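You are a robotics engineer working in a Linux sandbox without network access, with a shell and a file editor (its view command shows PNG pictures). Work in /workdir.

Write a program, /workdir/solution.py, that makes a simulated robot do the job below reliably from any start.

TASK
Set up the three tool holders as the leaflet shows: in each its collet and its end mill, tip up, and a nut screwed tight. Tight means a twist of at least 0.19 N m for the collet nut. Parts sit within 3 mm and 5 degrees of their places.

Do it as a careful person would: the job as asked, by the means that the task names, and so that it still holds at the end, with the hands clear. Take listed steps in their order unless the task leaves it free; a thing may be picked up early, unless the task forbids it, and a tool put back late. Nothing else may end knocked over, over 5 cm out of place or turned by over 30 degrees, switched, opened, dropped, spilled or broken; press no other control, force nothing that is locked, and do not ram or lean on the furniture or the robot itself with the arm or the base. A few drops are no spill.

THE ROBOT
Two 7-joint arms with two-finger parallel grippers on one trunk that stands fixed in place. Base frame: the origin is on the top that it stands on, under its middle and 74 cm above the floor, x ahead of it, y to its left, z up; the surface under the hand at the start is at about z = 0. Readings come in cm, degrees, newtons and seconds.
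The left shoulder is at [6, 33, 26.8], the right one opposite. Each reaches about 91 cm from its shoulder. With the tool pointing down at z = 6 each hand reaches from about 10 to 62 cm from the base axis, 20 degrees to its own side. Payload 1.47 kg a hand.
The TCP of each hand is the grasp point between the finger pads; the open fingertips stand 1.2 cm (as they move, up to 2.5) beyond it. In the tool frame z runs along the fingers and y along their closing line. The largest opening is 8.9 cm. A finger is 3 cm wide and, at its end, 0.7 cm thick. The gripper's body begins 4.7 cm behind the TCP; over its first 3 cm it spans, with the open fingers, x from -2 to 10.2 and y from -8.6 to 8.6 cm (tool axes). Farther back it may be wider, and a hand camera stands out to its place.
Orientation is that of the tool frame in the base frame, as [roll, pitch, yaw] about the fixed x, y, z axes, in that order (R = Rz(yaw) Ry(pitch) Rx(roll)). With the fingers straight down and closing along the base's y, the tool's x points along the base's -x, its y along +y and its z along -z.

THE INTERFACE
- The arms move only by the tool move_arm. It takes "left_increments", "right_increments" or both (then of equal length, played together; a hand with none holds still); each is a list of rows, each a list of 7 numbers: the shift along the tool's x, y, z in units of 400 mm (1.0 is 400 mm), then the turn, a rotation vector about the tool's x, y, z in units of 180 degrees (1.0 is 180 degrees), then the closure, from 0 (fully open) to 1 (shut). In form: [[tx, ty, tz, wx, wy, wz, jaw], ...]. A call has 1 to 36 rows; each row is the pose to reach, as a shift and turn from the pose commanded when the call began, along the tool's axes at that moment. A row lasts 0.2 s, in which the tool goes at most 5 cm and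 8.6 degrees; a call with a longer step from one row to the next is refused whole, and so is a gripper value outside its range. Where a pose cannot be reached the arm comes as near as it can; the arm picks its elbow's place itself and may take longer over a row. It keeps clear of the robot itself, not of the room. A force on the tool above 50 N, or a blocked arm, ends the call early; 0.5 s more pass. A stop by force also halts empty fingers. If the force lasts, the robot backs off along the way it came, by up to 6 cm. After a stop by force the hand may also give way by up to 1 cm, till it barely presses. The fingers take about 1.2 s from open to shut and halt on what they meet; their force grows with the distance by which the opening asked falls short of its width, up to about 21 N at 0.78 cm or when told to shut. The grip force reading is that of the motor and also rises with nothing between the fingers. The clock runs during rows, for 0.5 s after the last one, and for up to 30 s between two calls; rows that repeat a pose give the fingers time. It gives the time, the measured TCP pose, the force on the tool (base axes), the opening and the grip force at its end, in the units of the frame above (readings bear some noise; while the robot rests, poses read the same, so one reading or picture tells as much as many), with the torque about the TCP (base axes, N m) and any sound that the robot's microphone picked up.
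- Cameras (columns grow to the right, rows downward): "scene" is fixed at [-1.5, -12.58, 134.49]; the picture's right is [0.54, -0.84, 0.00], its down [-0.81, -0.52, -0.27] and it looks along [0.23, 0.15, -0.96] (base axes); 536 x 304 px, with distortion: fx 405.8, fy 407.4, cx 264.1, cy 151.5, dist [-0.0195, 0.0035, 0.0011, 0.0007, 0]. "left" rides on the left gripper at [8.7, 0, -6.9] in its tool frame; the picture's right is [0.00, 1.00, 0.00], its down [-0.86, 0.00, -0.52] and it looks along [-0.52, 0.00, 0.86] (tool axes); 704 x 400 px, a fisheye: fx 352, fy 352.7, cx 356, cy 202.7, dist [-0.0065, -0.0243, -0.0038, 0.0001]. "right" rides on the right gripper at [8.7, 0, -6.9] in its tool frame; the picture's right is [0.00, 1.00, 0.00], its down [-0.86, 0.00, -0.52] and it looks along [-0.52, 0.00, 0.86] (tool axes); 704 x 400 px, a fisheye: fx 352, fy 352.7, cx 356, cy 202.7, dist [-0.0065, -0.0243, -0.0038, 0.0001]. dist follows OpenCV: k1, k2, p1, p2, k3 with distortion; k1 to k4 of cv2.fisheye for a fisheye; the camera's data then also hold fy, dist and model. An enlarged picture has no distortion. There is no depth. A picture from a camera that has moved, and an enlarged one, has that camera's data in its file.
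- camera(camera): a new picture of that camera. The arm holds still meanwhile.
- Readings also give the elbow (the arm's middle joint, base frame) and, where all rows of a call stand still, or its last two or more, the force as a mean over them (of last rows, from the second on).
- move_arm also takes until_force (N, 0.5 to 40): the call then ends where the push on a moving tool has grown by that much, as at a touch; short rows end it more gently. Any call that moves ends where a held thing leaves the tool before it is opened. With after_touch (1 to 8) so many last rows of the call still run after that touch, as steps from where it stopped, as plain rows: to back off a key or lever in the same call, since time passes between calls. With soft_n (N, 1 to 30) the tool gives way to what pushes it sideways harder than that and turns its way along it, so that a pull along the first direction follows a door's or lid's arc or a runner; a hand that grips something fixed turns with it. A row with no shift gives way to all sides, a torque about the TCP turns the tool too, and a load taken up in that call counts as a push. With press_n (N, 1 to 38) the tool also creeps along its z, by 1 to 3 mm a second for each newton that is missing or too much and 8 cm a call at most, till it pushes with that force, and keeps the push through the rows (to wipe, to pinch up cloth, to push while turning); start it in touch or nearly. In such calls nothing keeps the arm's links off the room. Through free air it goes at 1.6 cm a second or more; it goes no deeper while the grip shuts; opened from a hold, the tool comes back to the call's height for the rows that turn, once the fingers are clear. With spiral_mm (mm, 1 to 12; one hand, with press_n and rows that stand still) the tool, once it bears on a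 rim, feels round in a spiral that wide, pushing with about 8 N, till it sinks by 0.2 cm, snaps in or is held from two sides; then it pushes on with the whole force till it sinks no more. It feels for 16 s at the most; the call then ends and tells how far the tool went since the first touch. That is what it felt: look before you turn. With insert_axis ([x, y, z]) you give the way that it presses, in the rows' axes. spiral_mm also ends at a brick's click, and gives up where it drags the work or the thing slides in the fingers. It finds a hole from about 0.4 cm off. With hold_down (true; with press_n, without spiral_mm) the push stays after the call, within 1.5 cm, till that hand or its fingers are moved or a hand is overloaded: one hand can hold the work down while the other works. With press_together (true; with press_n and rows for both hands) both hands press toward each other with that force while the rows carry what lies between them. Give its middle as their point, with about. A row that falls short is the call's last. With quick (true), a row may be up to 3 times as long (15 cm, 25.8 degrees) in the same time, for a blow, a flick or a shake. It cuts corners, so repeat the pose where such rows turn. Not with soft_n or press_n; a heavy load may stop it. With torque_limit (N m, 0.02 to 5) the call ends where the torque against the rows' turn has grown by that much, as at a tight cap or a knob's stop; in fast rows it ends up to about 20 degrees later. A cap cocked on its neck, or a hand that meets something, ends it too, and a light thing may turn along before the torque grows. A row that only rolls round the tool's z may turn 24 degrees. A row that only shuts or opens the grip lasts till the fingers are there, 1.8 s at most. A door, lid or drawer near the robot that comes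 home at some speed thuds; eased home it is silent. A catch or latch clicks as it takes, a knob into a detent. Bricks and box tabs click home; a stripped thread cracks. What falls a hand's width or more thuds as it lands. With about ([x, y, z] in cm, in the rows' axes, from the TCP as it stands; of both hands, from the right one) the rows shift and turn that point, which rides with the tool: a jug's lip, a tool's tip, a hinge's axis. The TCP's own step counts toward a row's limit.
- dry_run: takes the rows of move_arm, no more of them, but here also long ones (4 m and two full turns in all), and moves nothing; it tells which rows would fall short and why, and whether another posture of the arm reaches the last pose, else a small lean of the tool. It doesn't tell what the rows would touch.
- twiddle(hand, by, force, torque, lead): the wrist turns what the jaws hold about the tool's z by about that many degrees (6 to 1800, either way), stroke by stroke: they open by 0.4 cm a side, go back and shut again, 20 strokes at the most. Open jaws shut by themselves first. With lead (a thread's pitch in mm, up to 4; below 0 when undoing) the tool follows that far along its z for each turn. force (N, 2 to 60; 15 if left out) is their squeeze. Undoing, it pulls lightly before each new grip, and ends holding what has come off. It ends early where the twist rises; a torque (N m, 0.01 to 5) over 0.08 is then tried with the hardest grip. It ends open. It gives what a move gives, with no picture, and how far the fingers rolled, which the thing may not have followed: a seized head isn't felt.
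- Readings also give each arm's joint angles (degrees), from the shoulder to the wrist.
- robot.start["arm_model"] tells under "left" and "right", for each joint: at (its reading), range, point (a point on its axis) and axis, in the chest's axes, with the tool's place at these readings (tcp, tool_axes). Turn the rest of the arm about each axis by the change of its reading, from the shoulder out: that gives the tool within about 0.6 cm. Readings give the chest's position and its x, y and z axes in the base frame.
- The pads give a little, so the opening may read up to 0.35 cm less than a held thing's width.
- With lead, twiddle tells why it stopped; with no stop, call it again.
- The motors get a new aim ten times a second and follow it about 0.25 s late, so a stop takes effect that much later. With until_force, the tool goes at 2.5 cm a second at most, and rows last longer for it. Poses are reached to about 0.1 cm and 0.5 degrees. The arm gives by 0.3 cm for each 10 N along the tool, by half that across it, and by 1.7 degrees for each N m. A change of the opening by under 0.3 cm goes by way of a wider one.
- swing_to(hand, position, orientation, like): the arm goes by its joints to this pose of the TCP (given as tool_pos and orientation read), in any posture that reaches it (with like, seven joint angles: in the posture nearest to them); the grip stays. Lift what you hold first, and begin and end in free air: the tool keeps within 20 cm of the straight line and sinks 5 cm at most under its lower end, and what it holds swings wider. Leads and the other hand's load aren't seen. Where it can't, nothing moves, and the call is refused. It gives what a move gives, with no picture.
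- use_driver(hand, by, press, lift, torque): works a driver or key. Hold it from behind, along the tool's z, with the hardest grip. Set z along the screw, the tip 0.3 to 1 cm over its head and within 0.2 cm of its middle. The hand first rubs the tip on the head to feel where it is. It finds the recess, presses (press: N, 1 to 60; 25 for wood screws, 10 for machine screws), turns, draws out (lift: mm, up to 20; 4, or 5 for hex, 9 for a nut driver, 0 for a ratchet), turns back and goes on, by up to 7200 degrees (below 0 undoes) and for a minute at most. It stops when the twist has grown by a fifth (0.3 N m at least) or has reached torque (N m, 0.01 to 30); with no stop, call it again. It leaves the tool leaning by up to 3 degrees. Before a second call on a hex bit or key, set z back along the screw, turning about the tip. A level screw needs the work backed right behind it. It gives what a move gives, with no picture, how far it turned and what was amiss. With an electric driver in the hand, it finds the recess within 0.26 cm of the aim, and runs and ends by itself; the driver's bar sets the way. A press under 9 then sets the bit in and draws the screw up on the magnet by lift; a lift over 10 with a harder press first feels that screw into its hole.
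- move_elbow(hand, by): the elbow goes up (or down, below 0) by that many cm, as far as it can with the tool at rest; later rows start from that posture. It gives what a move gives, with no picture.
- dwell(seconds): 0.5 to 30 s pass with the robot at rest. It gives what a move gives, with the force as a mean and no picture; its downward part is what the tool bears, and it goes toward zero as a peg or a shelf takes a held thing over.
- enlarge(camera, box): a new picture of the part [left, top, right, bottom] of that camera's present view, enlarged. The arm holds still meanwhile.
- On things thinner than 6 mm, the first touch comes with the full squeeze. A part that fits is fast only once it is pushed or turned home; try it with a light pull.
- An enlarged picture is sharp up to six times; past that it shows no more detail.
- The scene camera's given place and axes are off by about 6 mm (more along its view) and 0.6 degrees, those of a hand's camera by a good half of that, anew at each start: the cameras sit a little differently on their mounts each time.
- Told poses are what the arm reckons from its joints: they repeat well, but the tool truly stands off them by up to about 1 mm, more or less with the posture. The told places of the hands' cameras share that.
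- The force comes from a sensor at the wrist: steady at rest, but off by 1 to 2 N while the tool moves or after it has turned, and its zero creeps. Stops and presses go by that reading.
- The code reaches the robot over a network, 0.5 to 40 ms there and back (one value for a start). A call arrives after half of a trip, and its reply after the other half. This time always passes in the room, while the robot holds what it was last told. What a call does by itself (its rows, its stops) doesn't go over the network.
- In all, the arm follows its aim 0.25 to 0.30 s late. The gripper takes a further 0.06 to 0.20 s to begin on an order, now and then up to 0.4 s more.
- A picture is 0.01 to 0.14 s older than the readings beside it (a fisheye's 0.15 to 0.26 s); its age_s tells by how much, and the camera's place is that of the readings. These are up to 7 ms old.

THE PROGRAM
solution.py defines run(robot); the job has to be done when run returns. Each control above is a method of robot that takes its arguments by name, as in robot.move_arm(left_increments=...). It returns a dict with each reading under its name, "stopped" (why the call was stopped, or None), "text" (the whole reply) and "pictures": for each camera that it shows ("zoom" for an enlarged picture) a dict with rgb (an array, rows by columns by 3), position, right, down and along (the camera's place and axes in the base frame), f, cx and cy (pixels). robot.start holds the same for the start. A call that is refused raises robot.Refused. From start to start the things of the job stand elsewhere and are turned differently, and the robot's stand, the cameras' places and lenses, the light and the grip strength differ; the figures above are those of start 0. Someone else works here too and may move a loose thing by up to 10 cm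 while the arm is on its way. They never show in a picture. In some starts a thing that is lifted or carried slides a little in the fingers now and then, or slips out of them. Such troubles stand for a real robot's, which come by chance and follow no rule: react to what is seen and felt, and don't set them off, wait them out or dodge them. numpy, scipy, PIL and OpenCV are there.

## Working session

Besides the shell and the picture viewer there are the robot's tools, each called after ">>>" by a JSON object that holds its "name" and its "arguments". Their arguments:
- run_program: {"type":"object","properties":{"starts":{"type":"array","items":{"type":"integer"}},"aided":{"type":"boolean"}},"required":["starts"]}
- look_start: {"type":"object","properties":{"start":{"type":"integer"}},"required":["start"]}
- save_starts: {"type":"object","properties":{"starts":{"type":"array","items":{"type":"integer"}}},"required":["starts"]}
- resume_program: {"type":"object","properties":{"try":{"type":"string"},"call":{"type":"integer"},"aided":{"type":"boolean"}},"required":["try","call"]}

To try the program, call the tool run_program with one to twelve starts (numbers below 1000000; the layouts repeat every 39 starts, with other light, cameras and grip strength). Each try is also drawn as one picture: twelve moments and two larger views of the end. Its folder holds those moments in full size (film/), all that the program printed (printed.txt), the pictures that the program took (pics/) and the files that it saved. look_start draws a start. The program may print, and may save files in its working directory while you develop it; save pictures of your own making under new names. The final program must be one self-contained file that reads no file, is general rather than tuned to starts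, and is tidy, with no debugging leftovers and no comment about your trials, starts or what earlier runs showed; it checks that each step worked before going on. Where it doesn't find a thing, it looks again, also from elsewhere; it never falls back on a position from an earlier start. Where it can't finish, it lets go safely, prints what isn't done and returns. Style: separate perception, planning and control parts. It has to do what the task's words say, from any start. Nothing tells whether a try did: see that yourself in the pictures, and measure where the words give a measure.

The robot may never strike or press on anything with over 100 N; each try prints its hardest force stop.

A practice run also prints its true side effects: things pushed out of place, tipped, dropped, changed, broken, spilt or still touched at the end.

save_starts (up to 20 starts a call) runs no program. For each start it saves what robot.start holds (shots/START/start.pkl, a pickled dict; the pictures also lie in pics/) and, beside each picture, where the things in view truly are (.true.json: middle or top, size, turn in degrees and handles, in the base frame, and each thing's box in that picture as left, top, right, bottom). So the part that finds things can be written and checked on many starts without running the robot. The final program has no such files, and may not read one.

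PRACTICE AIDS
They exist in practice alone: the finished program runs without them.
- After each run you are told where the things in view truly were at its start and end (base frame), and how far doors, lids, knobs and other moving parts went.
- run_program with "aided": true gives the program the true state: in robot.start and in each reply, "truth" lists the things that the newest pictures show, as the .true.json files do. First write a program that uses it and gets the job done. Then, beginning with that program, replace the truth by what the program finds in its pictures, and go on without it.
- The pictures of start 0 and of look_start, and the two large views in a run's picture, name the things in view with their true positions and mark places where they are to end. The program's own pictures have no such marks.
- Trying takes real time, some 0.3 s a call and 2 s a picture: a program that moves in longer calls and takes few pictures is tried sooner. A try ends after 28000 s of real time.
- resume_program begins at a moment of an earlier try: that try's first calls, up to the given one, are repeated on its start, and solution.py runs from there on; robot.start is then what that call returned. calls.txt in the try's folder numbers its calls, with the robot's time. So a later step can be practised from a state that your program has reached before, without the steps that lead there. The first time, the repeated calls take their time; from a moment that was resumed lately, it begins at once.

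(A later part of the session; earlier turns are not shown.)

```bash
cd /workdir && cat src/f_arm.py src/g_plan.py
```

```text
# ======================================================================================
# Planning: the arms and what they must keep clear of
# ======================================================================================

def hand_points(width):
    """Points on the outside of the gripper and its camera, in the tool frame."""
    tip, half, points = fingertip(width), width / 2, []
    for side in (-1, 1):
        points += [(x, side * (half + y), tip - z)
                   for x in (-1.6, -0.5, 0.5, 1.6) for y in (0, 0.7) for z in (0, 1.3, 2.6, 4)]
        points += [(x, side * (half + 1.35), tip - z) for x in (-0.9, 0.9) for z in (0.7, 2, 3.3)]
        points += [(x, side * (half + y), tip - z) for x in (-1.3, 0, 1.3) for y, z in ((2.1, 4.2), (3.4, 5.4))]
        points += [(0, side * min(8.6, half + 5), z) for z in (-4.5, -6.5)]
        points += [(x * k, side * y, z) for x, z in ((2.3, -4.7), (3.0, -8), (3.5, -11), (3.8, -15))
                   for k, y in ((-1, 1.7), (-0.9, 5), (0, 5.3), (0.9, 5), (1, 1.7))]
        points += [(x, side * 1.4, z) for x, z in ((9.0, -6.0), (10, -7.3), (10.9, -8.6), (7.1, -7.2), (8.9, -9.9),
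                                                   (5.3, -9.6))]
        points += [(x, side * 2.0, z) for x, z in ((-5.8, -7.4), (-3.8, -7.4), (-5.8, -12))]
    return np.array(points)


def segment_distance(points, a, b):
    """Distance from points (n, m, 3) to the segments a-b, each (3) or (n, 3)."""
    a, along = np.atleast_2d(a)[:, None], np.atleast_2d(b - a)[:, None]
    share = np.clip(((points - a) * along).sum(-1) / (along ** 2).sum(-1), 0, 1)
    return np.linalg.norm(points - a - share[..., None] * along, axis=-1)


MAST = [(np.array([5.5, 0, 9.5]), np.array([-8.0, 0, 9.5]), 3.2),
        (np.array([-1.0, 0, 0]), np.array([-1.0, 0, 4.0]), 5.0),
        (np.array([-1.5, 0, 11.0]), np.array([-16.5, 0, 74.0]), 3.0)]
SHELF_FRONT, SHELF_UNDERSIDE = 27.0, 66.0


class Room:
    """Everything that one arm must keep clear of, other than the bench top."""

    def __init__(self, solids, backdrop, capsules):
        self.solids, self.backdrop, self.capsules = list(solids), backdrop, list(capsules) + MAST

    def distance(self, points):
        """Distance from points (n, m, 3) to the nearest obstacle; far ones are left out."""
        nearest = np.maximum(SHELF_FRONT - points[..., 0], SHELF_UNDERSIDE - points[..., 2])
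        nearest = np.minimum(nearest, self.backdrop.distance(points))
        low, high = points.min((0, 1)), points.max((0, 1))
        for solid in self.solids:
            reach = math.hypot(*solid.half) + solid.radius + 8.0
            if low[2] < solid.top + 8 and ((low - reach < solid.centre) & (solid.centre < high + reach))[:2].all():
                nearest = np.minimum(nearest, solid.distance(points))
        for a, b, radius in self.capsules:
            if ((low - radius - 8 < np.maximum(a, b)) & (np.minimum(a, b) < high + radius + 8)).all():
                nearest = np.minimum(nearest, segment_distance(points, a, b) - radius)
        return nearest

    def clearance(self, p, R, points):
        """Least clearance of tool-frame points at each pose. The bench top is well known, so it counts less."""
        placed = points @ R.transpose(0, 2, 1) + p[:, None]
        return np.minimum(self.distance(placed), 4 * placed[..., 2]).min(1)


class Arm:
    """Kinematics and bulk of one arm; joint angles come in radians, as rows of arrays (n, 7)."""

    EASY = np.radians([0, -10, 0, 130, 0, 70, 0])

    def __init__(self, start, side):
        model = start["arm_model"][side]
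        chest = Pose(np.array(start["chest position"], float), np.array(start["chest axes"], float).T)
        self.zero, self.limits = np.radians(model["at"]), np.radians(model["range"])
        self.points, self.axes = chest.apply(model["point"]), unit(np.array(model["axis"]) @ chest.R.T)
        self.tool = chest * Pose(np.array(model["tcp"]), rotation(np.array(model["tool_axes"]).T))
        self.shoulder = self.points[0]

    def forward(self, q):
        """Tool positions and rotations, and each joint's point and axis."""
        q = np.atleast_2d(q)
        R, t, points, axes = np.broadcast_to(np.eye(3), (len(q), 3, 3)), np.zeros((len(q), 3)), [], []
        for i in range(7):
            points.append(R @ self.points[i] + t)
            axes.append(R @ self.axes[i])
            cross, angle = np.cross(np.eye(3), self.axes[i]), (q[:, i] - self.zero[i])[:, None, None]
            R = R @ (np.eye(3) + np.sin(angle) * cross + (1 - np.cos(angle)) * (cross @ cross))
            t = points[-1] - R @ self.points[i]
        return R @ self.tool.p + t, R @ self.tool.R, np.stack(points, 1), np.stack(axes, 1)

    def pose(self, q):
        p, R, _, _ = self.forward(q)
        return Pose(p[0], R[0])

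    def solve(self, p, R, q, steps, keep_in_range=False):
        """Least-motion steps from q toward tool poses, as the robot takes them. Returns q and what is missing."""
        q = np.array(np.atleast_2d(q))
        for _ in range(steps):
            now, turned, points, axes = self.forward(q)
            miss = np.c_[(p - now) / 30, Rotation.from_matrix(R @ turned.transpose(0, 2, 1)).as_rotvec()]
            slopes = np.concatenate([np.cross(axes, now[:, None] - points) / 30, axes], 2)
            normal = slopes.transpose(0, 2, 1) @ slopes + 1e-4 * np.eye(6)
            change = (slopes @ np.linalg.solve(normal, miss[..., None]))[..., 0]
            q += change * np.minimum(1, 0.4 / (np.abs(change).max(1, keepdims=True) + 1e-9))
            if keep_in_range:
                q[:, 6] = (q[:, 6] + math.pi) % (2 * math.pi) - math.pi
                q = np.clip(q, *self.limits.T)
        return q, 30 * np.linalg.norm(miss, axis=1)

    def postures(self, p, R):
        """Postures that reach the tool poses, with the elbow swung various ways; and the pose that each is for."""
        wrist = p - 25 * R[..., 2] - self.shoulder
        facing = np.sign(self.axes[0, 2]) * np.arctan2(wrist[:, 1], wrist[:, 0])
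        swivels = np.radians([0, 35, -35, 70, -70])
        which = np.repeat(np.arange(len(p)), len(swivels))
        q = np.tile(self.EASY, (len(which), 1))
        q[:, 2] = -np.tile(swivels, len(p))
        q[:, 0], q[:, 1] = facing[which] - q[:, 2], q[:, 1] - np.abs(q[:, 2]) / 4
        _, turned, _, axes = self.forward(q)
        left = (R[which] @ turned.transpose(0, 2, 1))
        q[:, 6] = (Rotation.from_matrix(left).as_rotvec() * axes[:, 6]).sum(1)
        q, miss = self.solve(p[which], R[which], q, 18, keep_in_range=True)
        return q[miss < 0.03], which[miss < 0.03]

    def slack(self, q):
        """Degrees left to the nearest joint limit."""
        return np.degrees(np.minimum(q - self.limits[:, 0], self.limits[:, 1] - q).min(-1))

    def strain(self, q):
        """How awkward each posture is."""
        return ((q - self.EASY) ** 2 * [0.1, 0.2, 0.4, 0.1, 0.4, 0.2, 0.03]).sum(-1) + 4 / (np.abs(self.slack(q)) + 1)

    def capsules(self, q):
        """Foot, column, shoulder, upper arm, forearm, wrist, knuckle and hand, as (one end, other end, radius).

        The first two include the distance that the robot keeps from them.
        """
        p, R, points, axes = self.forward(q)
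        foot, knuckle = points[:, 0] * [1, 1, 0], p - 24.7 * R[..., 2]
        return [(foot, foot + 9 * UP, 8.1), (foot, points[:, 0], 7.2),
                (points[:, 1] - 6 * axes[:, 1], points[:, 1] + 6 * axes[:, 1], 5.0),
                (points[:, 1], points[:, 3], 6.5), (points[:, 3], points[:, 4], 6.0),
                (points[:, 5] - 4 * axes[:, 5], points[:, 5] + 4 * axes[:, 5], 4.8),
                (knuckle, p - 15 * R[..., 2], 4.3), (p - 15 * R[..., 2], p - 4 * R[..., 2], 10.5)]

    def bulk(self, q):
        """The capsules of one posture that the other arm must keep out of."""
        return [(a[0], b[0], radius + 3.0 * (k > 1)) for k, (a, b, radius) in enumerate(self.capsules(q))]

    def clearance(self, q, room, tool_points):
        """Least clearance of the links from the room, and of the hand and wrist from the arm's own root."""
        p, R, _, _ = self.forward(q)
        capsules, least = self.capsules(q), np.full(len(p), np.inf)
        hand = tool_points @ R.transpose(0, 2, 1) + p[:, None]
        bodies = [(a[:, None] + (b - a)[:, None] * np.linspace(0, 1, count)[:, None], radius)
                  for (a, b, radius), count in zip(capsules[3:7], (5, 7, 3, 4))]
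        for points, radius in bodies:
            least = np.minimum(least, np.minimum(room.distance(points), points[..., 2]).min(1) - radius)
        for points, radius in bodies[2:] + [(hand, 0.0)]:
            for a, b, thickness in capsules[:4]:
                least = np.minimum(least, segment_distance(points, a, b).min(1) - thickness - radius)
        return least


class Pathfinder:
    """Finds postures and ways for one arm in a room, with the hand and its load given as tool-frame points."""

    def __init__(self, arm, room, bulk):
        self.arm, self.room, self.bulk = arm, room, bulk

    def clearance(self, q):
        p, R, _, _ = self.arm.forward(q)
        return np.minimum(self.room.clearance(p, R, self.bulk), self.arm.clearance(q, self.room, self.bulk))

    def posture(self, poses):
        """The easiest clear posture for any of the poses, which come in order of preference; or None."""
        q, which = self.arm.postures(*stacked(poses))
        if not len(q):
            return None
        clearance = self.clearance(q)
        cost = self.arm.strain(q) + 0.05 * which + 1 / np.clip(clearance, 0.1, 4)
        cost[(clearance < 0.8) | (self.arm.slack(q) < 3)] = np.inf
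        return q[cost.argmin()] if np.isfinite(cost.min()) else None

    def is_clear(self, a, b, margins):
        """Whether the joints can go straight from a to b. Near its ends the way may be as tight as they are."""
        share = np.linspace(0, 1, int(np.degrees(np.abs(b - a).max()) / 3) + 4)
        q = a + share[:, None] * (b - a)
        p = self.arm.forward(q)[0]
        needed = np.minimum(2.0, np.minimum(margins[0] + 0.1 * np.linalg.norm(p - p[0], axis=1),
                                            margins[1] + 0.1 * np.linalg.norm(p - p[-1], axis=1)) - 0.4)
        sag = min(p[0, 2], p[-1, 2]) - p[:, 2].min()
        stray = segment_distance(p[None], p[0], p[-1] + 1e-6).max()
        return bool(sag < 3.5 and stray < 15 and (self.clearance(q) > needed).all())

    def route(self, start, goal):
        """Postures to swing through, one after the other, from start to goal; or None."""
        margins = self.clearance(np.array([start, goal]))
        if self.is_clear(start, goal, margins):
            return [goal]
        chance = np.random.default_rng(0)
        share = chance.uniform(-0.1, 1.1, (500, 1)) + chance.normal(0, 0.25, (500, 7))
        stops = start + share * (goal - start) + chance.normal(0, 0.25, (500, 7)) * chance.uniform(0, 1.5, (500, 1))
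        stops = stops[self.arm.slack(stops) > 5]
        stops = stops[self.clearance(stops) > 2.0]
        stops = stops[np.argsort(np.linalg.norm(stops - start, axis=1) + np.linalg.norm(stops - goal, axis=1))][:60]
        first, last = [], []
        for stop in stops:
            out, home = self.is_clear(start, stop, (margins[0], 9)), self.is_clear(stop, goal, (9, margins[1]))
            if out and home:
                return [stop, goal]
            first += [stop] * out
            last += [stop] * home
        for a, b in itertools.product(first[:8], last[:8]):
            if self.is_clear(a, b, (9, 9)):
                return [a, b, goal]
        return None


# ======================================================================================
# Planning: how to hold a part, and how to come at a place with it
# ======================================================================================

TILTS = (0, 10, -10, 20, -20, 30, -30, 45, -45, 60, -60, 75, -75, 90, -90)
FREE_LENGTHS = {"collet": (2.2, 1.7), "end mill": (4.7, 3.4), "nut": (0.75, 0.4)}
LOOSE_FREE_LENGTHS = {"collet": (1.0, 0.45), "end mill": (3.4, 2.2), "nut": (0.4, 0.15, -0.7)}
LOOK_HEIGHT = 6.0


@dataclass(frozen=True)
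class Grip:
    """A way to hold a part: its pose in the tool frame, and the opening for coming and going."""
    held: Pose
    opening: float
    cost: float


@dataclass(frozen=True)
class Visit:
    """The tool's pose at a place of work, and the posture from which it comes straight down to it."""
    work: Pose
    q: np.ndarray
    cost: float


@dataclass(frozen=True)
class Move:
    """How an arm gets a part from where it is into its holder or, if a place is given, to that place on the way."""
    arm: Arm
    part: Part
    grip: Grip
    pick: Visit
    put: Visit
    place: Pose
    cost: float


def is_endwise(held):
    """Whether the fingers press on a part's ends rather than on its sides."""
    return abs(held.axis[1]) > 0.7


def held_width(kind, held):
    return kind.shape.height if is_endwise(held) else 2 * kind.shape.radius


def free_length(kind, held):
    """How far a held part's foot stands out beyond the fingers."""
    tip = fingertip(held_width(kind, held))
    return held.inverse().apply([[x, 0, z] for x in (-1.6, 1.6) for z in (tip, tip - 4)])[:, 2].min()


def centred(kind, held):
    """The pose that a part takes once the fingers have shut on it: midway between the pads and flat against them."""
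    half, axis = kind.shape.height / 2, unit(held.axis * ([0, 1, 0] if is_endwise(held) else [1, 0, 1]))
    return carried(held, held, Pose.along(held.at(half) * [1, 0, 1] - half * axis, axis))


def release_height(kind, held):
    """How far above the block a part's foot is let go: where it comes to rest, unless the fingers cannot follow."""
    return NUT_ON_THREAD if kind is NUT else max(kind.seat, kind.mouth - free_length(kind, held) + 0.25)


def finger_offsets(kind, tilt, lying):
    """How far aside of a part's axis the middle of the fingertips may go. Under a lying part there is the floor."""
    if lying:
        depths = np.unique(np.minimum([0.7, 1.1, 1.5, 2.0], kind.shape.radius - 0.12))
        return np.sign(tilt) * (depths - 1.6 * math.cos(math.radians(tilt))) if abs(tilt) > 25 else ()
    return np.sign(tilt) * np.array([-0.8, -0.4, 0.0, 0.3, 0.7, 1.1]) if abs(tilt) > 25 else (0.0, 0.6, -0.6)


def side_grips(kind, free_lengths, before, after, from_foot=False):
    """The sound ways to hold a part by its sides, when it leans by these angles before and after.

    The hand comes from the part's top or its foot, and may be tilted against it about the closing line.
    """
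    width, height, found = 2 * kind.shape.radius, kind.shape.height, []
    tip, barrel = fingertip(width), np.arange(*kind.barrel, 0.05)[:, None] * UP
    flip = Pose(height * UP, turn([math.pi, 0, 0])) if from_foot else Pose(np.zeros(3))
    leans = np.abs(180 * from_foot - np.array([before, after]))
    for tilt, (rank, free) in itertools.product(TILTS, enumerate(free_lengths)):
        R, off_upright = pointing_down(0, tilt), np.abs(leans - abs(tilt))
        if off_upright.max() > 96:
            continue
        level = free + 1.6 * abs(math.sin(math.radians(tilt)))
        for aside in finger_offsets(kind, tilt, np.abs(leans - 90).min() < 20):
            held = Pose(np.array([aside, 0, level]) - tip * R[:, 2], R).inverse() * flip
            x, _, z = held.apply(barrel).T
            inside = np.minimum(1.5 - np.abs(x), np.minimum(tip - z, z - tip + 3.5))
            touch = 0.05 * (inside > 0.05).sum()
            if touch >= 0.75 and inside.max() > 0.25:
                cost = (off_upright / 50 + (off_upright / 70) ** 2).sum() + 0.7 * rank + max(0.0, 1.3 - touch) \
                    + max(0.0, 0.8 - inside.max()) + 0.5 * abs(aside) * (abs(tilt) < 25)
                found += [Grip(held, width + 1.6, cost), Grip(held, width + 0.8, cost + 0.8)]
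    return found


def end_grips(kind):
    """The ways to hold a lying part by its ends."""
    width, found = kind.shape.height, []
    openings = [opening for opening in (width + 1.6, width + 1.0, width + 0.55) if opening < FULL_OPENING]
    for depth, aside in itertools.product(np.unique(np.minimum([0.2, 0.7], kind.shape.radius - 0.12)), (0, 0.7, -0.7, 1.3, -1.3)):
        held = Pose.along([aside, -width / 2, fingertip(width) - depth], [0, 1, 0]) if openings else None
        for way in (held, Pose.along(held.at(width), -held.axis)) if held else ():
            found += [Grip(way, opening, 3.0 - depth + abs(aside) - (opening - width) / 2) for opening in openings]
    return found


def load_points(kind, held):
    """Points on the outside of the hand and of the part that it holds."""
    shape = kind.shape
    part = np.concatenate([circle(shape.radius, z, 8) for z in np.linspace(0, shape.height, 4)])
    return np.concatenate([hand_points(held_width(kind, held)), held.apply(part)])


def plan_visit(arm, room, kind, grip, place, rise, shunned, in_front=()):
    """The best way to bring the hand down on a part that is, or is to be, at the place; or None.

    The tool rises from there by the two lengths in rise, the needed and the wanted one. It keeps away from the
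    shunned tool poses.
    """
    frame = Pose.along(place.p, place.axis)
    tools = [frame * Pose.level(np.zeros(3), spin) * grip.held.inverse() for spin in range(0, 360, 15)]
    p, R = stacked(tools)
    bulk = np.concatenate([hand_points(grip.opening), hand_points(held_width(kind, grip.held))])
    room_left = room.clearance(p, R, bulk)
    usable = np.flatnonzero((room_left > 0.3) & (np.abs(R[:, 2, 1]) < 0.35) & (R[:, 2, 2] < 0.1))
    if not len(usable):
        return None
    cost = 0.5 / np.clip(room_left, 0.1, 2.5) + 2 * np.abs(R[:, 2, 1]) + (1 + R[:, 2, 2]) + 0.2 * len(shunned)
    for k in usable:
        eye, rim = (tools[k] * CAMERA_MOUNT).p + LOOK_HEIGHT * UP, place.apply(circle(kind.shape.radius, 1.5, 8))
        cost[k] += 2 * sum(body.hides(at.inverse().apply(rim), at.inverse().apply(eye)).mean() for body, at in in_front)
        changes = [tools[k].change_to(other) for other in shunned]
        cost[k] += 2 * sum(np.linalg.norm(change[:3]) < 3 and np.linalg.norm(change[3:]) < 0.5 for change in changes)
    q, which = arm.postures(p[usable], R[usable])
    which = usable[which]
    cost, worst, best = cost[which], np.zeros(len(q)), None
    for height in np.linspace(0, rise[1], math.ceil(rise[1] / 2.5) + 1):
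        if not len(q):
            break
        q, miss = arm.solve(p[which] + height * UP, R[which], q, 3)
        clearance = arm.clearance(q, room, bulk)
        sound = (miss < 0.05) & (arm.slack(q) > 2.5) & (clearance > 0.4)
        if height:
            sound &= room.clearance(p[which] + height * UP, R[which], bulk) > 0.3
        worst = np.maximum(worst, arm.strain(q) + 1 / np.clip(clearance, 0.1, 4))
        q, which, cost, worst = q[sound], which[sound], cost[sound], worst[sound]
        if len(q) and height >= rise[0]:
            total = cost + worst + 0.08 * (rise[1] - height)
            if best is None or total.min() < best.cost:
                best = Visit(tools[which[total.argmin()]], q[total.argmin()], float(total.min()))
    return best


def free_places(bench, room, shoulder, near):
    """Places on bare bench with room all round for a hand; the nearest and most open first."""
    bare = cv2.erode(bench.bare.astype(np.uint8), disc(6)) > 0
    points = PLAN[::6, ::6][bare[::6, ::6]]
    reach = np.linalg.norm((points - shoulder)[:, :2], axis=1)
    points = points[(reach > 22) & (reach < 52) & (points[:, 0] > 10)]
    if len(points):
        space = np.minimum(room.distance(points[None])[0] - 1, room.distance(points[None] + 8 * UP)[0] - 4)
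        order = np.argsort(np.linalg.norm(points - near, axis=1) / 15 + 9 / np.clip(space, 0.1, 7))
        points = points[order][space[order] > 2.5]
    places = []
    for point in points:
        if len(places) < 4 and all(np.linalg.norm(point - other) > 9 for other in places):
            places.append(point)
    return places


class MovePlanner:
    """Plans how one arm brings one part toward the holder of a size, keeping away from the shunned tool poses."""

    def __init__(self, bench, arm, capsules, part, size, shunned):
        self.bench, self.arm, self.part, self.kind, self.size = bench, arm, part, part.kind, size
        self.shunned = shunned
        self.at_part = Room(bench.solids(part), bench.backdrop, capsules)
        self.at_holder = Room(bench.solids(part, size), bench.backdrop, capsules)
        self.top = max(bench.stack_top(size) for size in SIZES) + 2.0

    def pick(self, grip):
        rise = LOOK_HEIGHT + 1, max(self.top - self.part.pose.p[2], LOOK_HEIGHT + 2)
        return plan_visit(self.arm, self.at_part, self.kind, grip, self.part.pose, rise, self.shunned,
                          [(BLOCK, self.bench.block)])

    def put(self, grip, place=None):
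        if place:
            return plan_visit(self.arm, self.at_part, self.kind, grip, place, (LOOK_HEIGHT, self.top), self.shunned)
        place = self.bench.holders[self.size].shifted(release_height(self.kind, grip.held) * UP)
        rise = self.bench.stack_top(self.size) + 1.5 - place.p[2], self.top + 1.0 - place.p[2]
        return plan_visit(self.arm, self.at_holder, self.kind, grip, place, rise, self.shunned)

    def transfer(self, options, places, bound):
        """The best move with one of the grips to the first of the places that it suits, if it costs less than bound."""
        best = None
        for grip in sorted(options, key=lambda grip: grip.cost) if places else ():
            if grip.cost + 1.8 > bound:
                break
            pick = self.pick(grip)
            for place in places if pick and grip.cost + pick.cost + 0.8 < bound else ():
                put = self.put(grip, place)
                if put and grip.cost + pick.cost + put.cost < bound:
                    best = Move(self.arm, self.part, grip, pick, put, place, grip.cost + pick.cost + put.cost)
                    bound = best.cost
                    break
        return best

    @cached_property
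    def spots(self):
        return free_places(self.bench, self.at_part, self.arm.shoulder, self.part.middle)

    def upright_places(self):
        return [Pose(spot) for spot in self.spots if self.kind.sort != "end mill"]

    @cached_property
    def lying_places(self):
        """Places to lay the part down from where it can go on to the holder or be stood up; the handiest first."""
        shape, now, ways, rated = self.kind.shape, self.part, [], []
        options = sorted(side_grips(self.kind, FREE_LENGTHS[self.kind.sort], 90, 0), key=lambda grip: -grip.cost)
        for grip in {round(grip.held.axis[0], 2): grip for grip in options}.values():
            onward = next(filter(None, (self.put(grip, place) for place in [None] + self.upright_places())), None)
            ways += [(grip.cost + onward.cost, grip)] if onward else []
        for (rank, spot), angle in itertools.product(enumerate(self.spots), range(0, 360, 45)):
            place = Pose.along(spot + shape.radius * UP - heading(angle) * shape.height / 2, heading(angle))
            if np.linalg.norm(spot - now.middle) > 4 or angle_between(place.axis, now.pose.axis) > 20:
                for cost, grip in sorted(ways, key=lambda way: way[0])[:4]:
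                    visit = self.put(grip, place)
                    if visit and cost + visit.cost < 9.0:
                        rated.append((cost + visit.cost + 0.2 * rank, place))
                        break
        return [place for _, place in sorted(rated, key=lambda entry: entry[0])[:12]]

    def straight(self, bound):
        options = side_grips(self.kind, FREE_LENGTHS[self.kind.sort], self.part.pose.tilt, 0)
        return self.transfer(options, [None], bound)

    def stand_up(self, bound):
        options = side_grips(self.kind, LOOSE_FREE_LENGTHS[self.kind.sort], self.part.pose.tilt, 0)
        return self.transfer(options, self.upright_places(), bound)

    def stand_on_head(self, bound):
        sort, height = self.kind.sort, self.kind.shape.height
        options = side_grips(self.kind, LOOSE_FREE_LENGTHS[sort], self.part.pose.tilt, 180, from_foot=True)
        places = [place for place in self.upright_places() if np.linalg.norm(place.p - self.part.middle) > 8]
        return self.transfer(options, [Pose.along(place.at(height), -UP) for place in places], bound)

    def lay_down(self, bound):
        sort, tilt = self.kind.sort, self.part.pose.tilt
        options = [grip for from_foot in (False, True)
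                   for grip in side_grips(self.kind, LOOSE_FREE_LENGTHS[sort], tilt, 90, from_foot=from_foot)]
        options += end_grips(self.kind) if abs(tilt - 90) < 20 else []
        return self.transfer(options, self.lying_places, bound)

    def way_out(self, grip):
        """The best visit and place for putting down the part that is held with this grip; or None."""
        places = [self.part.pose] + self.upright_places() + self.lying_places
        visits = [(self.put(grip, place), place) for place in places]
        return min(((visit, place) for visit, place in visits if visit), default=None,
                   key=lambda way: way[0].cost + way[1].tilt / 60)


def cheapest(planners, way, bound):
    best = None
    for planner in planners:
        best = way(planner, best.cost - 0.3 if best else bound) or best
        if best and best.cost < 3.5:
            break
    return best


def best_detour(planners):
    """A move to a free place: upright if that can be done, else lying, else upside down."""
    ways = (MovePlanner.stand_up, 9.0), (MovePlanner.lay_down, 11.0), (MovePlanner.stand_on_head, 11.0)
    return next(filter(None, (cheapest(planners, way, bound) for way, bound in ways)), None)


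def best_move(planners):
    """Straight into the holder; or, where that is awkward, first to a free place."""
    move = cheapest(planners, MovePlanner.straight, 10.0)
    if move and move.cost > 6.0:
        return cheapest(planners, MovePlanner.stand_up, move.cost - 1.5) or move
    return move or best_detour(planners)


def gaze(x, y, yaw):
    """The tool pose whose camera looks down from high above this point."""
    R = pointing_down(yaw, -10)
    return Pose(np.array([x, y, 38.0]) - R @ CAMERA_MOUNT.p, R)


def stations(arm):
    """Three ranks of poses to look at the bench from: the usual ones, then those for a closer search."""
    side = np.sign(arm.shoulder[1])
    return ([gaze(30, side * y, side * 90) for y in (-6, 8, 22, 36)],
            [gaze(x, side * y, side * 90) for x, ys in ((18, (16, 4, -8)), (43, (-6, 8, 22, 36))) for y in ys],
            [gaze(x, side * y, -side * 90) for x, ys in ((24, (46, 30, 14)), (40, (14, 30, 46))) for y in ys])
```

```bash
cd /workdir && cat src/h_hand.py src/i_crew.py
```

```text
# ======================================================================================
# Control: one hand
# ======================================================================================

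class Trouble(Exception):
    """A step did not work out; the text says what was seen or felt."""


class Slip(Trouble):
    """The hand has lost what it held."""


class Stuck(Exception):
    """The job cannot be finished."""


GENTLE = 6.0         # newtons at which a guarded move ends
TIGHT_TORQUE = 0.3   # newton metres, safely above the 0.19 that count as tight


class Hand:
    """Moves one arm, works its fingers and takes pictures with its camera."""

    def __init__(self, robot, side):
        self.robot, self.side = robot, side
        self.arm = Arm(robot.start, side)
        self.lens = Lens(robot.start["pictures"][side])
        self.mount_error = np.zeros(6)
        self.closure = 1 - robot.start[side + "_gripper_width"] / FULL_OPENING
        self.at_rest = True
        self.kind = self.held = None   # what it holds, and its pose in the tool frame
        self.shunned = []              # tool poses at which the present step went wrong
        self._read(robot.start)

    def _read(self, reply):
        def reading(name):
            return np.array(reply[f"{self.side}_{name}"], float)
        self.pose = Pose(reading("tool_pos"), Rotation.from_euler("xyz", reading("orientation"), True).as_matrix())
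        self.q = np.radians(reading("joint angles"))
        self.width, self.force = float(reading("gripper_width")), reading("force")
        self.stopped = reply.get("stopped")
        if not self.stopped and "out of reach" in reply.get("text", ""):
            self.stopped = "the pose is out of reach"

    def _play(self, rows, **guards):
        rows = [[*map(float, row), min(1.0, max(0.0, self.closure))] for row in rows]
        self._read(self.robot.move_arm(**{self.side + "_increments": rows}, **guards))

    def slide(self, target, step=3.5, rest=0, **guards):
        """Goes straight to the pose by step cm a row. Returns why it stopped short, or None."""
        while True:
            start, change = self.pose, self.pose.change_to(target)
            needed = max(1, math.ceil(np.linalg.norm(change[:3]) / step), math.ceil(np.linalg.norm(change[3:]) / 0.13))
            count = min(needed, 36 - rest)
            shares = [k / needed for k in range(1, count + 1)] + [count / needed] * rest
            self._play([share * np.r_[change[:3] / 40, change[3:] / math.pi] for share in shares], **guards)
            self.at_rest = rest >= 3 and not self.stopped
            if self.stopped:
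                return self.stopped
            self.pose = start.nudged(change * shares[-1])
            if count == needed:
                return None

    def swing(self, q):
        """Goes by the joints to this posture. Returns why it did not get there, or None."""
        goal = self.arm.pose(q)
        try:
            self._read(self.robot.swing_to(hand=self.side, position=goal.p.tolist(), like=np.degrees(q).tolist(),
                                           orientation=Rotation.from_matrix(goal.R).as_euler("xyz", True).tolist()))
        except self.robot.Refused as refusal:
            return str(refusal)
        self.at_rest = False
        return self.stopped

    def set_opening(self, width):
        self.closure, pose = 1 - width / FULL_OPENING, self.pose
        self._play([np.zeros(6)])
        self.pose = pose

    def bulk(self):
        return load_points(self.kind, self.held) if self.kind else hand_points(self.width)

    def holds(self):
        """Whether the fingers stand as they do on the part that they took."""
        return self.kind is not None and abs(self.width - held_width(self.kind, self.held) + 0.08) < 0.3

    def check_hold(self):
        if self.kind and not self.holds():
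            raise Slip("it has slipped out of the fingers")

    def let_go(self, opening):
        self.set_opening(opening)
        self.kind = None

    def screw(self, degrees, torque):
        """Turns a nut on along its thread. Returns whether it came to the torque."""
        self._read(self.robot.twiddle(hand=self.side, by=degrees, lead=THREAD_PITCH_MM, torque=torque))
        self.closure, self.at_rest = 1 - self.width / FULL_OPENING, False
        return "torque asked for" in (self.stopped or "")

    def feel_in(self):
        """Feels round in a spiral for the hole under what the hand holds, and pushes it in."""
        self._play([np.zeros(6)] * 3, press_n=8, spiral_mm=4, insert_axis=(-self.pose.R[2]).tolist())
        self.at_rest = False

    def settle(self):
        """Pictures lag behind the readings, so the arm rests before one is taken."""
        if not self.at_rest:
            self._read(self.robot.dwell(seconds=0.6))
            self.at_rest = True

    def _view(self, picture):
        view = View(picture, self.mount_error, self.width)
        self.pose = view.tool
        return view

    def look(self):
        self.settle()
        return self._view(self.robot.camera(camera=self.side)["pictures"][self.side])

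    def _from_camera(self, point):
        return (self.pose * CAMERA_MOUNT).nudged(self.mount_error).inverse().apply(point)

    def faces(self, point):
        """Whether the point is well inside the camera's picture."""
        return self.lens.covers(self.lens.pixels(self._from_camera(point)), 50)

    def zoom(self, point, radius):
        """An enlarged picture of what lies within radius of the point."""
        self.settle()
        local = self._from_camera(point)
        half = np.clip(self.lens.f[0] * math.asin(min(0.9, radius / np.linalg.norm(local))), 30, self.lens.size[1] / 2)
        middle = np.clip(self.lens.pixels(local), half, self.lens.size - half)
        box = [int(round(v)) for v in np.r_[middle - half, middle + half]]
        return self._view(self.robot.enlarge(camera=self.side, box=box)["pictures"]["zoom"])


# ======================================================================================
# Control: getting about, and looking for things
# ======================================================================================

class Crew:
    """Takes the two hands about the bench. One works while the other waits at its own side."""

    def __init__(self, robot):
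        self.hands = [Hand(robot, side) for side in ("left", "right")]
        self.bench = Bench([hand.arm.shoulder * [1, 1, 0] for hand in self.hands])
        empty = Room([], Backdrop(), [])
        self.waiting = {hand: Pathfinder(hand.arm, empty, hand.bulk()).posture([stations(hand.arm)[0][-1]])
                        for hand in self.hands}

    def other(self, hand):
        return self.hands[1 - self.hands.index(hand)]

    def nearest_first(self, point):
        return sorted(self.hands, key=lambda hand: np.linalg.norm(point - hand.arm.shoulder))

    def other_arm(self, hand):
        """The bulk of the other arm where it waits."""
        other = self.other(hand)
        return other.arm.bulk(self.waiting[other])

    def room(self, hand, *but):
        return Room(self.bench.solids(*but), self.bench.backdrop, self.other_arm(hand))

    def _swing(self, hand, goal):
        other = self.other(hand)
        room = Room(self.bench.solids(), self.bench.backdrop, other.arm.bulk(other.q))
        for _ in range(3):
            route = Pathfinder(hand.arm, room, hand.bulk()).route(hand.q, goal)
            why = next(filter(None, (hand.swing(q) for q in route)), None) if route else "no clear way is found"
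            hand.check_hold()
            if why is None:
                return
            hand.slide(hand.pose.shifted(np.clip(32 - hand.pose.p[2], 0, 5) * UP), until_force=GENTLE)
        raise Trouble(f"the {hand.side} hand does not get there: {why}")

    def send_aside(self, hand):
        if np.abs(hand.q - self.waiting[hand]).max() > 0.2:
            self._swing(hand, self.waiting[hand])

    def travel(self, hand, q):
        self.send_aside(self.other(hand))
        self._swing(hand, q)

    def go(self, hand, poses):
        """Takes the hand to the first of the poses that suits it. Returns whether it got there."""
        q = Pathfinder(hand.arm, self.room(hand), hand.bulk()).posture(poses)
        if q is None:
            return False
        try:
            self.travel(hand, q)
        except Trouble:
            return False
        return True


class Scout:
    """Keeps the knowledge of the bench up to date with the hands' cameras."""

    def __init__(self, crew):
        self.crew, self.bench = crew, crew.bench
        self.refuted = []              # places where a part was believed to be and was not
        self.last_seen = np.zeros(3)   # where the search for a lost part begins

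    def survey(self):
        """Looks over the whole bench and finds the block, the holders and the boards anew."""
        bench, wides = self.bench, []
        for rank in range(3):
            for hand in self.crew.hands[::-1]:
                wides += [hand.look() for pose in stations(hand.arm)[rank] if self.crew.go(hand, [pose])]
            block = find_block(wides) if wides else None
            if block:
                bench.block, (bench.collet_board, bench.mill_board) = block, find_boards(wides)
                bench.place_sockets()
                bench.bare[:] = False
                for wide in wides:
                    bench.note_bare(wide)
                bench.find_backdrop()
                if self.find_holders():
                    return
        raise Trouble("the setting block with its holders is not found")

    def find_holders(self):
        """Measures the holders and tells their sizes by their rings. Returns whether all three were found."""
        bench = self.bench
        for hand in self.crew.hands:
            side = np.sign(hand.arm.shoulder[1])
            if not self.crew.go(hand, [gaze(bench.block.p[0], bench.block.p[1] - 5 * side, 90 * side)]):
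                continue
            holders, misfits = [], []
            for site in bench.block.apply(HOLDER_SITES):
                view = hand.zoom(site + 3 * UP, 6.5)
                pose, score = locate([view], HOLDER, Pose(site), 1.6, 0.1, [])
                if score > FAIR_MATCH * 0.7:
                    holders.append(Pose(pose.p + (view.camera.p - pose.p) * (BLOCK_TOP - pose.p[2]) / (view.camera.p[2] - pose.p[2])))
                    misfits.append(holder_size(view, pose, []))
            if len(holders) == 3:
                sizes = min(itertools.permutations(SIZES), key=lambda sizes: sum(m[s] for m, s in zip(misfits, sizes)))
                bench.holders = dict(zip(sizes, holders))
                bench.block = block_from_holders(holders, bench.block)
                return True
        return False

    def calibrate(self, hand):
        """Finds how a hand's camera sits on its mount, by looking at an empty holder with the hand turned three ways."""
        side = np.sign(hand.arm.shoulder[1])
        for size in sorted(SIZES, key=lambda size: np.linalg.norm(self.bench.holders[size].p - [30, 10 * side, 0])):
            holder, views, seen = self.bench.holders[size], [], []
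            for yaw in side * np.array([150, 45, -60]):
                if self.crew.go(hand, [Pose(holder.at(15.0), pointing_down(yaw + by)) for by in (0, -20, 20)]):
                    view = hand.zoom(holder.at(3), 5.5)
                    pose, score = locate([view], HOLDER, holder, 1.4, 1.0, [])
                    if score > FAIR_MATCH:
                        views.append(view)
                        seen.append(pose)
            if len(views) == 3:
                hand.mount_error, self.bench.holders[size] = calibrate(views, seen)
                return
        raise Trouble(f"the {hand.side} camera cannot be calibrated")

    def review(self, hand, kinds):
        """Takes a wide picture and notes the parts of these kinds that plainly stand there. Returns the other spots."""
        bench, wide = self.bench, hand.look()
        bench.note_bare(wide)

        def is_near(point):
            return np.linalg.norm((point - wide.camera.p)[:2]) < 0.62 * (wide.camera.p - point)[2] + 3 \
                and wide.shows(point[None], [(BLOCK, bench.block)], 25)[0]

        for size, site in list(bench.sockets.items()):
            if MILLS[size] in kinds and not bench.loose(MILLS[size]) and is_near(site + 3 * UP):
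                self.look_at_socket(hand, size, site)
        kinds, looked_at = [kind for kind in dict.fromkeys(kinds) if kind.sort != "end mill"], []
        while True:
            strange = bench.strange(wide)
            spots = [spot for spot in bench.spots(wide, strange) if is_near(spot.point)]
            point = next((spot.point for spot in spots
                          if spot.sure > 0.3 and spot.margin > 1.3 and not is_among(spot.point, looked_at)), None)
            if point is None or not kinds or len(looked_at) > 6:
                return spots
            looked_at.append(point)
            self.identify([Glimpse(hand.zoom(point, 5.5), wide, strange)], point, kinds, STANDING, 0.9)

    def identify(self, glimpses, point, kinds, tiers, needed):
        bench = self.bench
        part, evidence = recognise(glimpses, point, bench.floor(point), kinds, tiers, bench.in_front())
        if evidence > needed + 0.2 * is_among(part.middle, self.refuted):
            bench.note(part)

    def scrutinise(self, point, kinds, needed):
        """Looks at a spot from two sides, for a part of one of the kinds that lies there in any way."""
        bench, glimpses, bearings = self.bench, [], []
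        rim, in_front = point + circle(1.5, -1.0, 8), bench.in_front()

        def hidden(angle):
            eye = gaze(*(point + 8 * heading(angle))[:2], 0).apply(CAMERA_MOUNT.p)
            return sum(body.hides(at.inverse().apply(rim), at.inverse().apply(eye)).mean() for body, at in in_front)

        for hand, angle in itertools.product(self.crew.nearest_first(point), sorted(range(0, 360, 45), key=hidden)):
            if all(heading(angle) @ heading(other) < 0.1 for other in bearings):
                x, y, _ = point + 8 * heading(angle)
                if self.crew.go(hand, [gaze(x, y, angle + by) for by in (180, 135, 225, 90, 270)]):
                    wide = hand.look()
                    glimpses.append(Glimpse(hand.zoom(point, 6.5), wide, bench.strange(wide)))
                    bearings.append(angle)
            if len(glimpses) == 2:
                self.identify(glimpses, point, kinds, ANY_WAY, needed)
                return

    def look_at_socket(self, hand, size, site):
        bench, view = self.bench, hand.zoom(site + 3 * UP, 5.5)
        part = locate_loose(view, Part(MILLS[size], Pose(site), 0.0, True), 2.0, BOARD_TOP, bench.in_front())
        if part.match > FAIR_MATCH and has_mill(view, size, part.pose, [(SOCKETS[size], part.pose)]):
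            bench.note(part)
        else:
            bench.out_of_socket.add(MILLS[size])

    def search(self, kinds, missing, ranks):
        """Goes from station to station, ever less choosy, till missing() names no more kinds.

        Parts of any of the kinds are noted on the way. Returns whether none is missing.
        """
        for rank in ranks:
            (margin, needed), tried = ((3.0, 0.64), (1.3, 0.58), (-1.5, 0.52))[rank], []
            for hand in self.crew.nearest_first(self.last_seen):
                for pose in sorted(stations(hand.arm)[rank], key=lambda pose: np.linalg.norm(pose.p - self.last_seen)):
                    if not missing():
                        return True
                    for spot in self.review(hand, kinds) if self.crew.go(hand, [pose]) else ():
                        sought = [kind for kind in missing() if (rank or kind in self.bench.out_of_socket
                                                                 if kind.sort == "end mill" else spot.sure > 0.3)]
                        if sought and spot.margin > margin and not is_among(spot.point, tried):
                            tried.append(spot.point)
                            self.scrutinise(spot.point, sought, needed)
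        return not missing()

    def confirm(self, hand, part, reach):
        """Measures a part afresh from where the hand is, and notes it."""
        bench, size = self.bench, part.kind.size
        bench.forget(part)
        view = hand.zoom(part.middle, max(part.shape.radius, part.shape.height / 2) + reach + 1.0)
        seen = locate_loose(view, part, reach, bench.floor(part.middle), bench.in_front())
        needed = FAIR_MATCH * (0.75 if 45 < part.pose.tilt < 135 else 1.0)   # a lying part mirrors the bench
        if seen.match < needed or (seen.in_socket and not has_mill(view, size, seen.pose, [(SOCKETS[size], seen.pose)])):
            self.refuted.append(part.middle)
            raise Trouble("it is not seen where it was")
        if seen.kind.sort == "collet":
            seen = replace(seen, kind=which_collet([view], seen.pose, bench.in_front()))
        bench.note(seen)
        if seen.kind is not part.kind:
            raise Trouble(f"what lies there is the {seen.kind.name}")
        return seen

    def sight_fitted(self, hand, kind, size):
        """The part of this kind as it sits in or on the holder under the hand; None if it is not there."""
        view, stack = self.sight_holder(hand, size, 0.6), self.bench.stack(size)
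        return locate_fitted(view, kind, stack[:1 + steps(size).index(kind)], self.bench.in_front(size))

    def examine(self, hand, kind, size):
        """Notes a part as fitted if it sits properly in the holder, or as loose if it is only perched on it."""
        part = self.sight_fitted(hand, kind, size)
        if part and is_seated(part, self.bench.holders[size]):
            self.bench.fitted[size].append(kind)
        elif part:
            self.bench.note(part)

    def inspect(self, kind):
        """Goes to see whether a part of this kind has come to rest in a holder that is waiting for one."""
        for size, holder in list(self.bench.holders.items()):
            if steps(size)[len(self.bench.fitted[size]):][:1] == [kind]:
                poses = [Pose(holder.at(17.0), pointing_down(yaw)) for yaw in range(0, 360, 30)]
                for hand in self.crew.nearest_first(holder.p):
                    with suppress(Trouble):
                        if self.crew.go(hand, poses):
                            self.examine(hand, kind, size)
                            break

    def sight_holder(self, hand, size, reach):
        """Measures a holder afresh, past whatever the hand holds, and notes it. Returns the picture."""
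        bench = self.bench
        view = hand.zoom(bench.holders[size].at(4), 5.0 + reach)
        in_front = bench.in_front(size) + bench.stack(size)[1:] + ([(hand.kind.shape, view.tool * hand.held)] if hand.kind else [])
        pose, score = locate([view], HOLDER, bench.holders[size], reach, 0.1, in_front)
        if score < FAIR_MATCH:
            raise Trouble(f"the {size} holder is not where it was")
        bench.holders[size] = Pose(pose.p)
        return view
```

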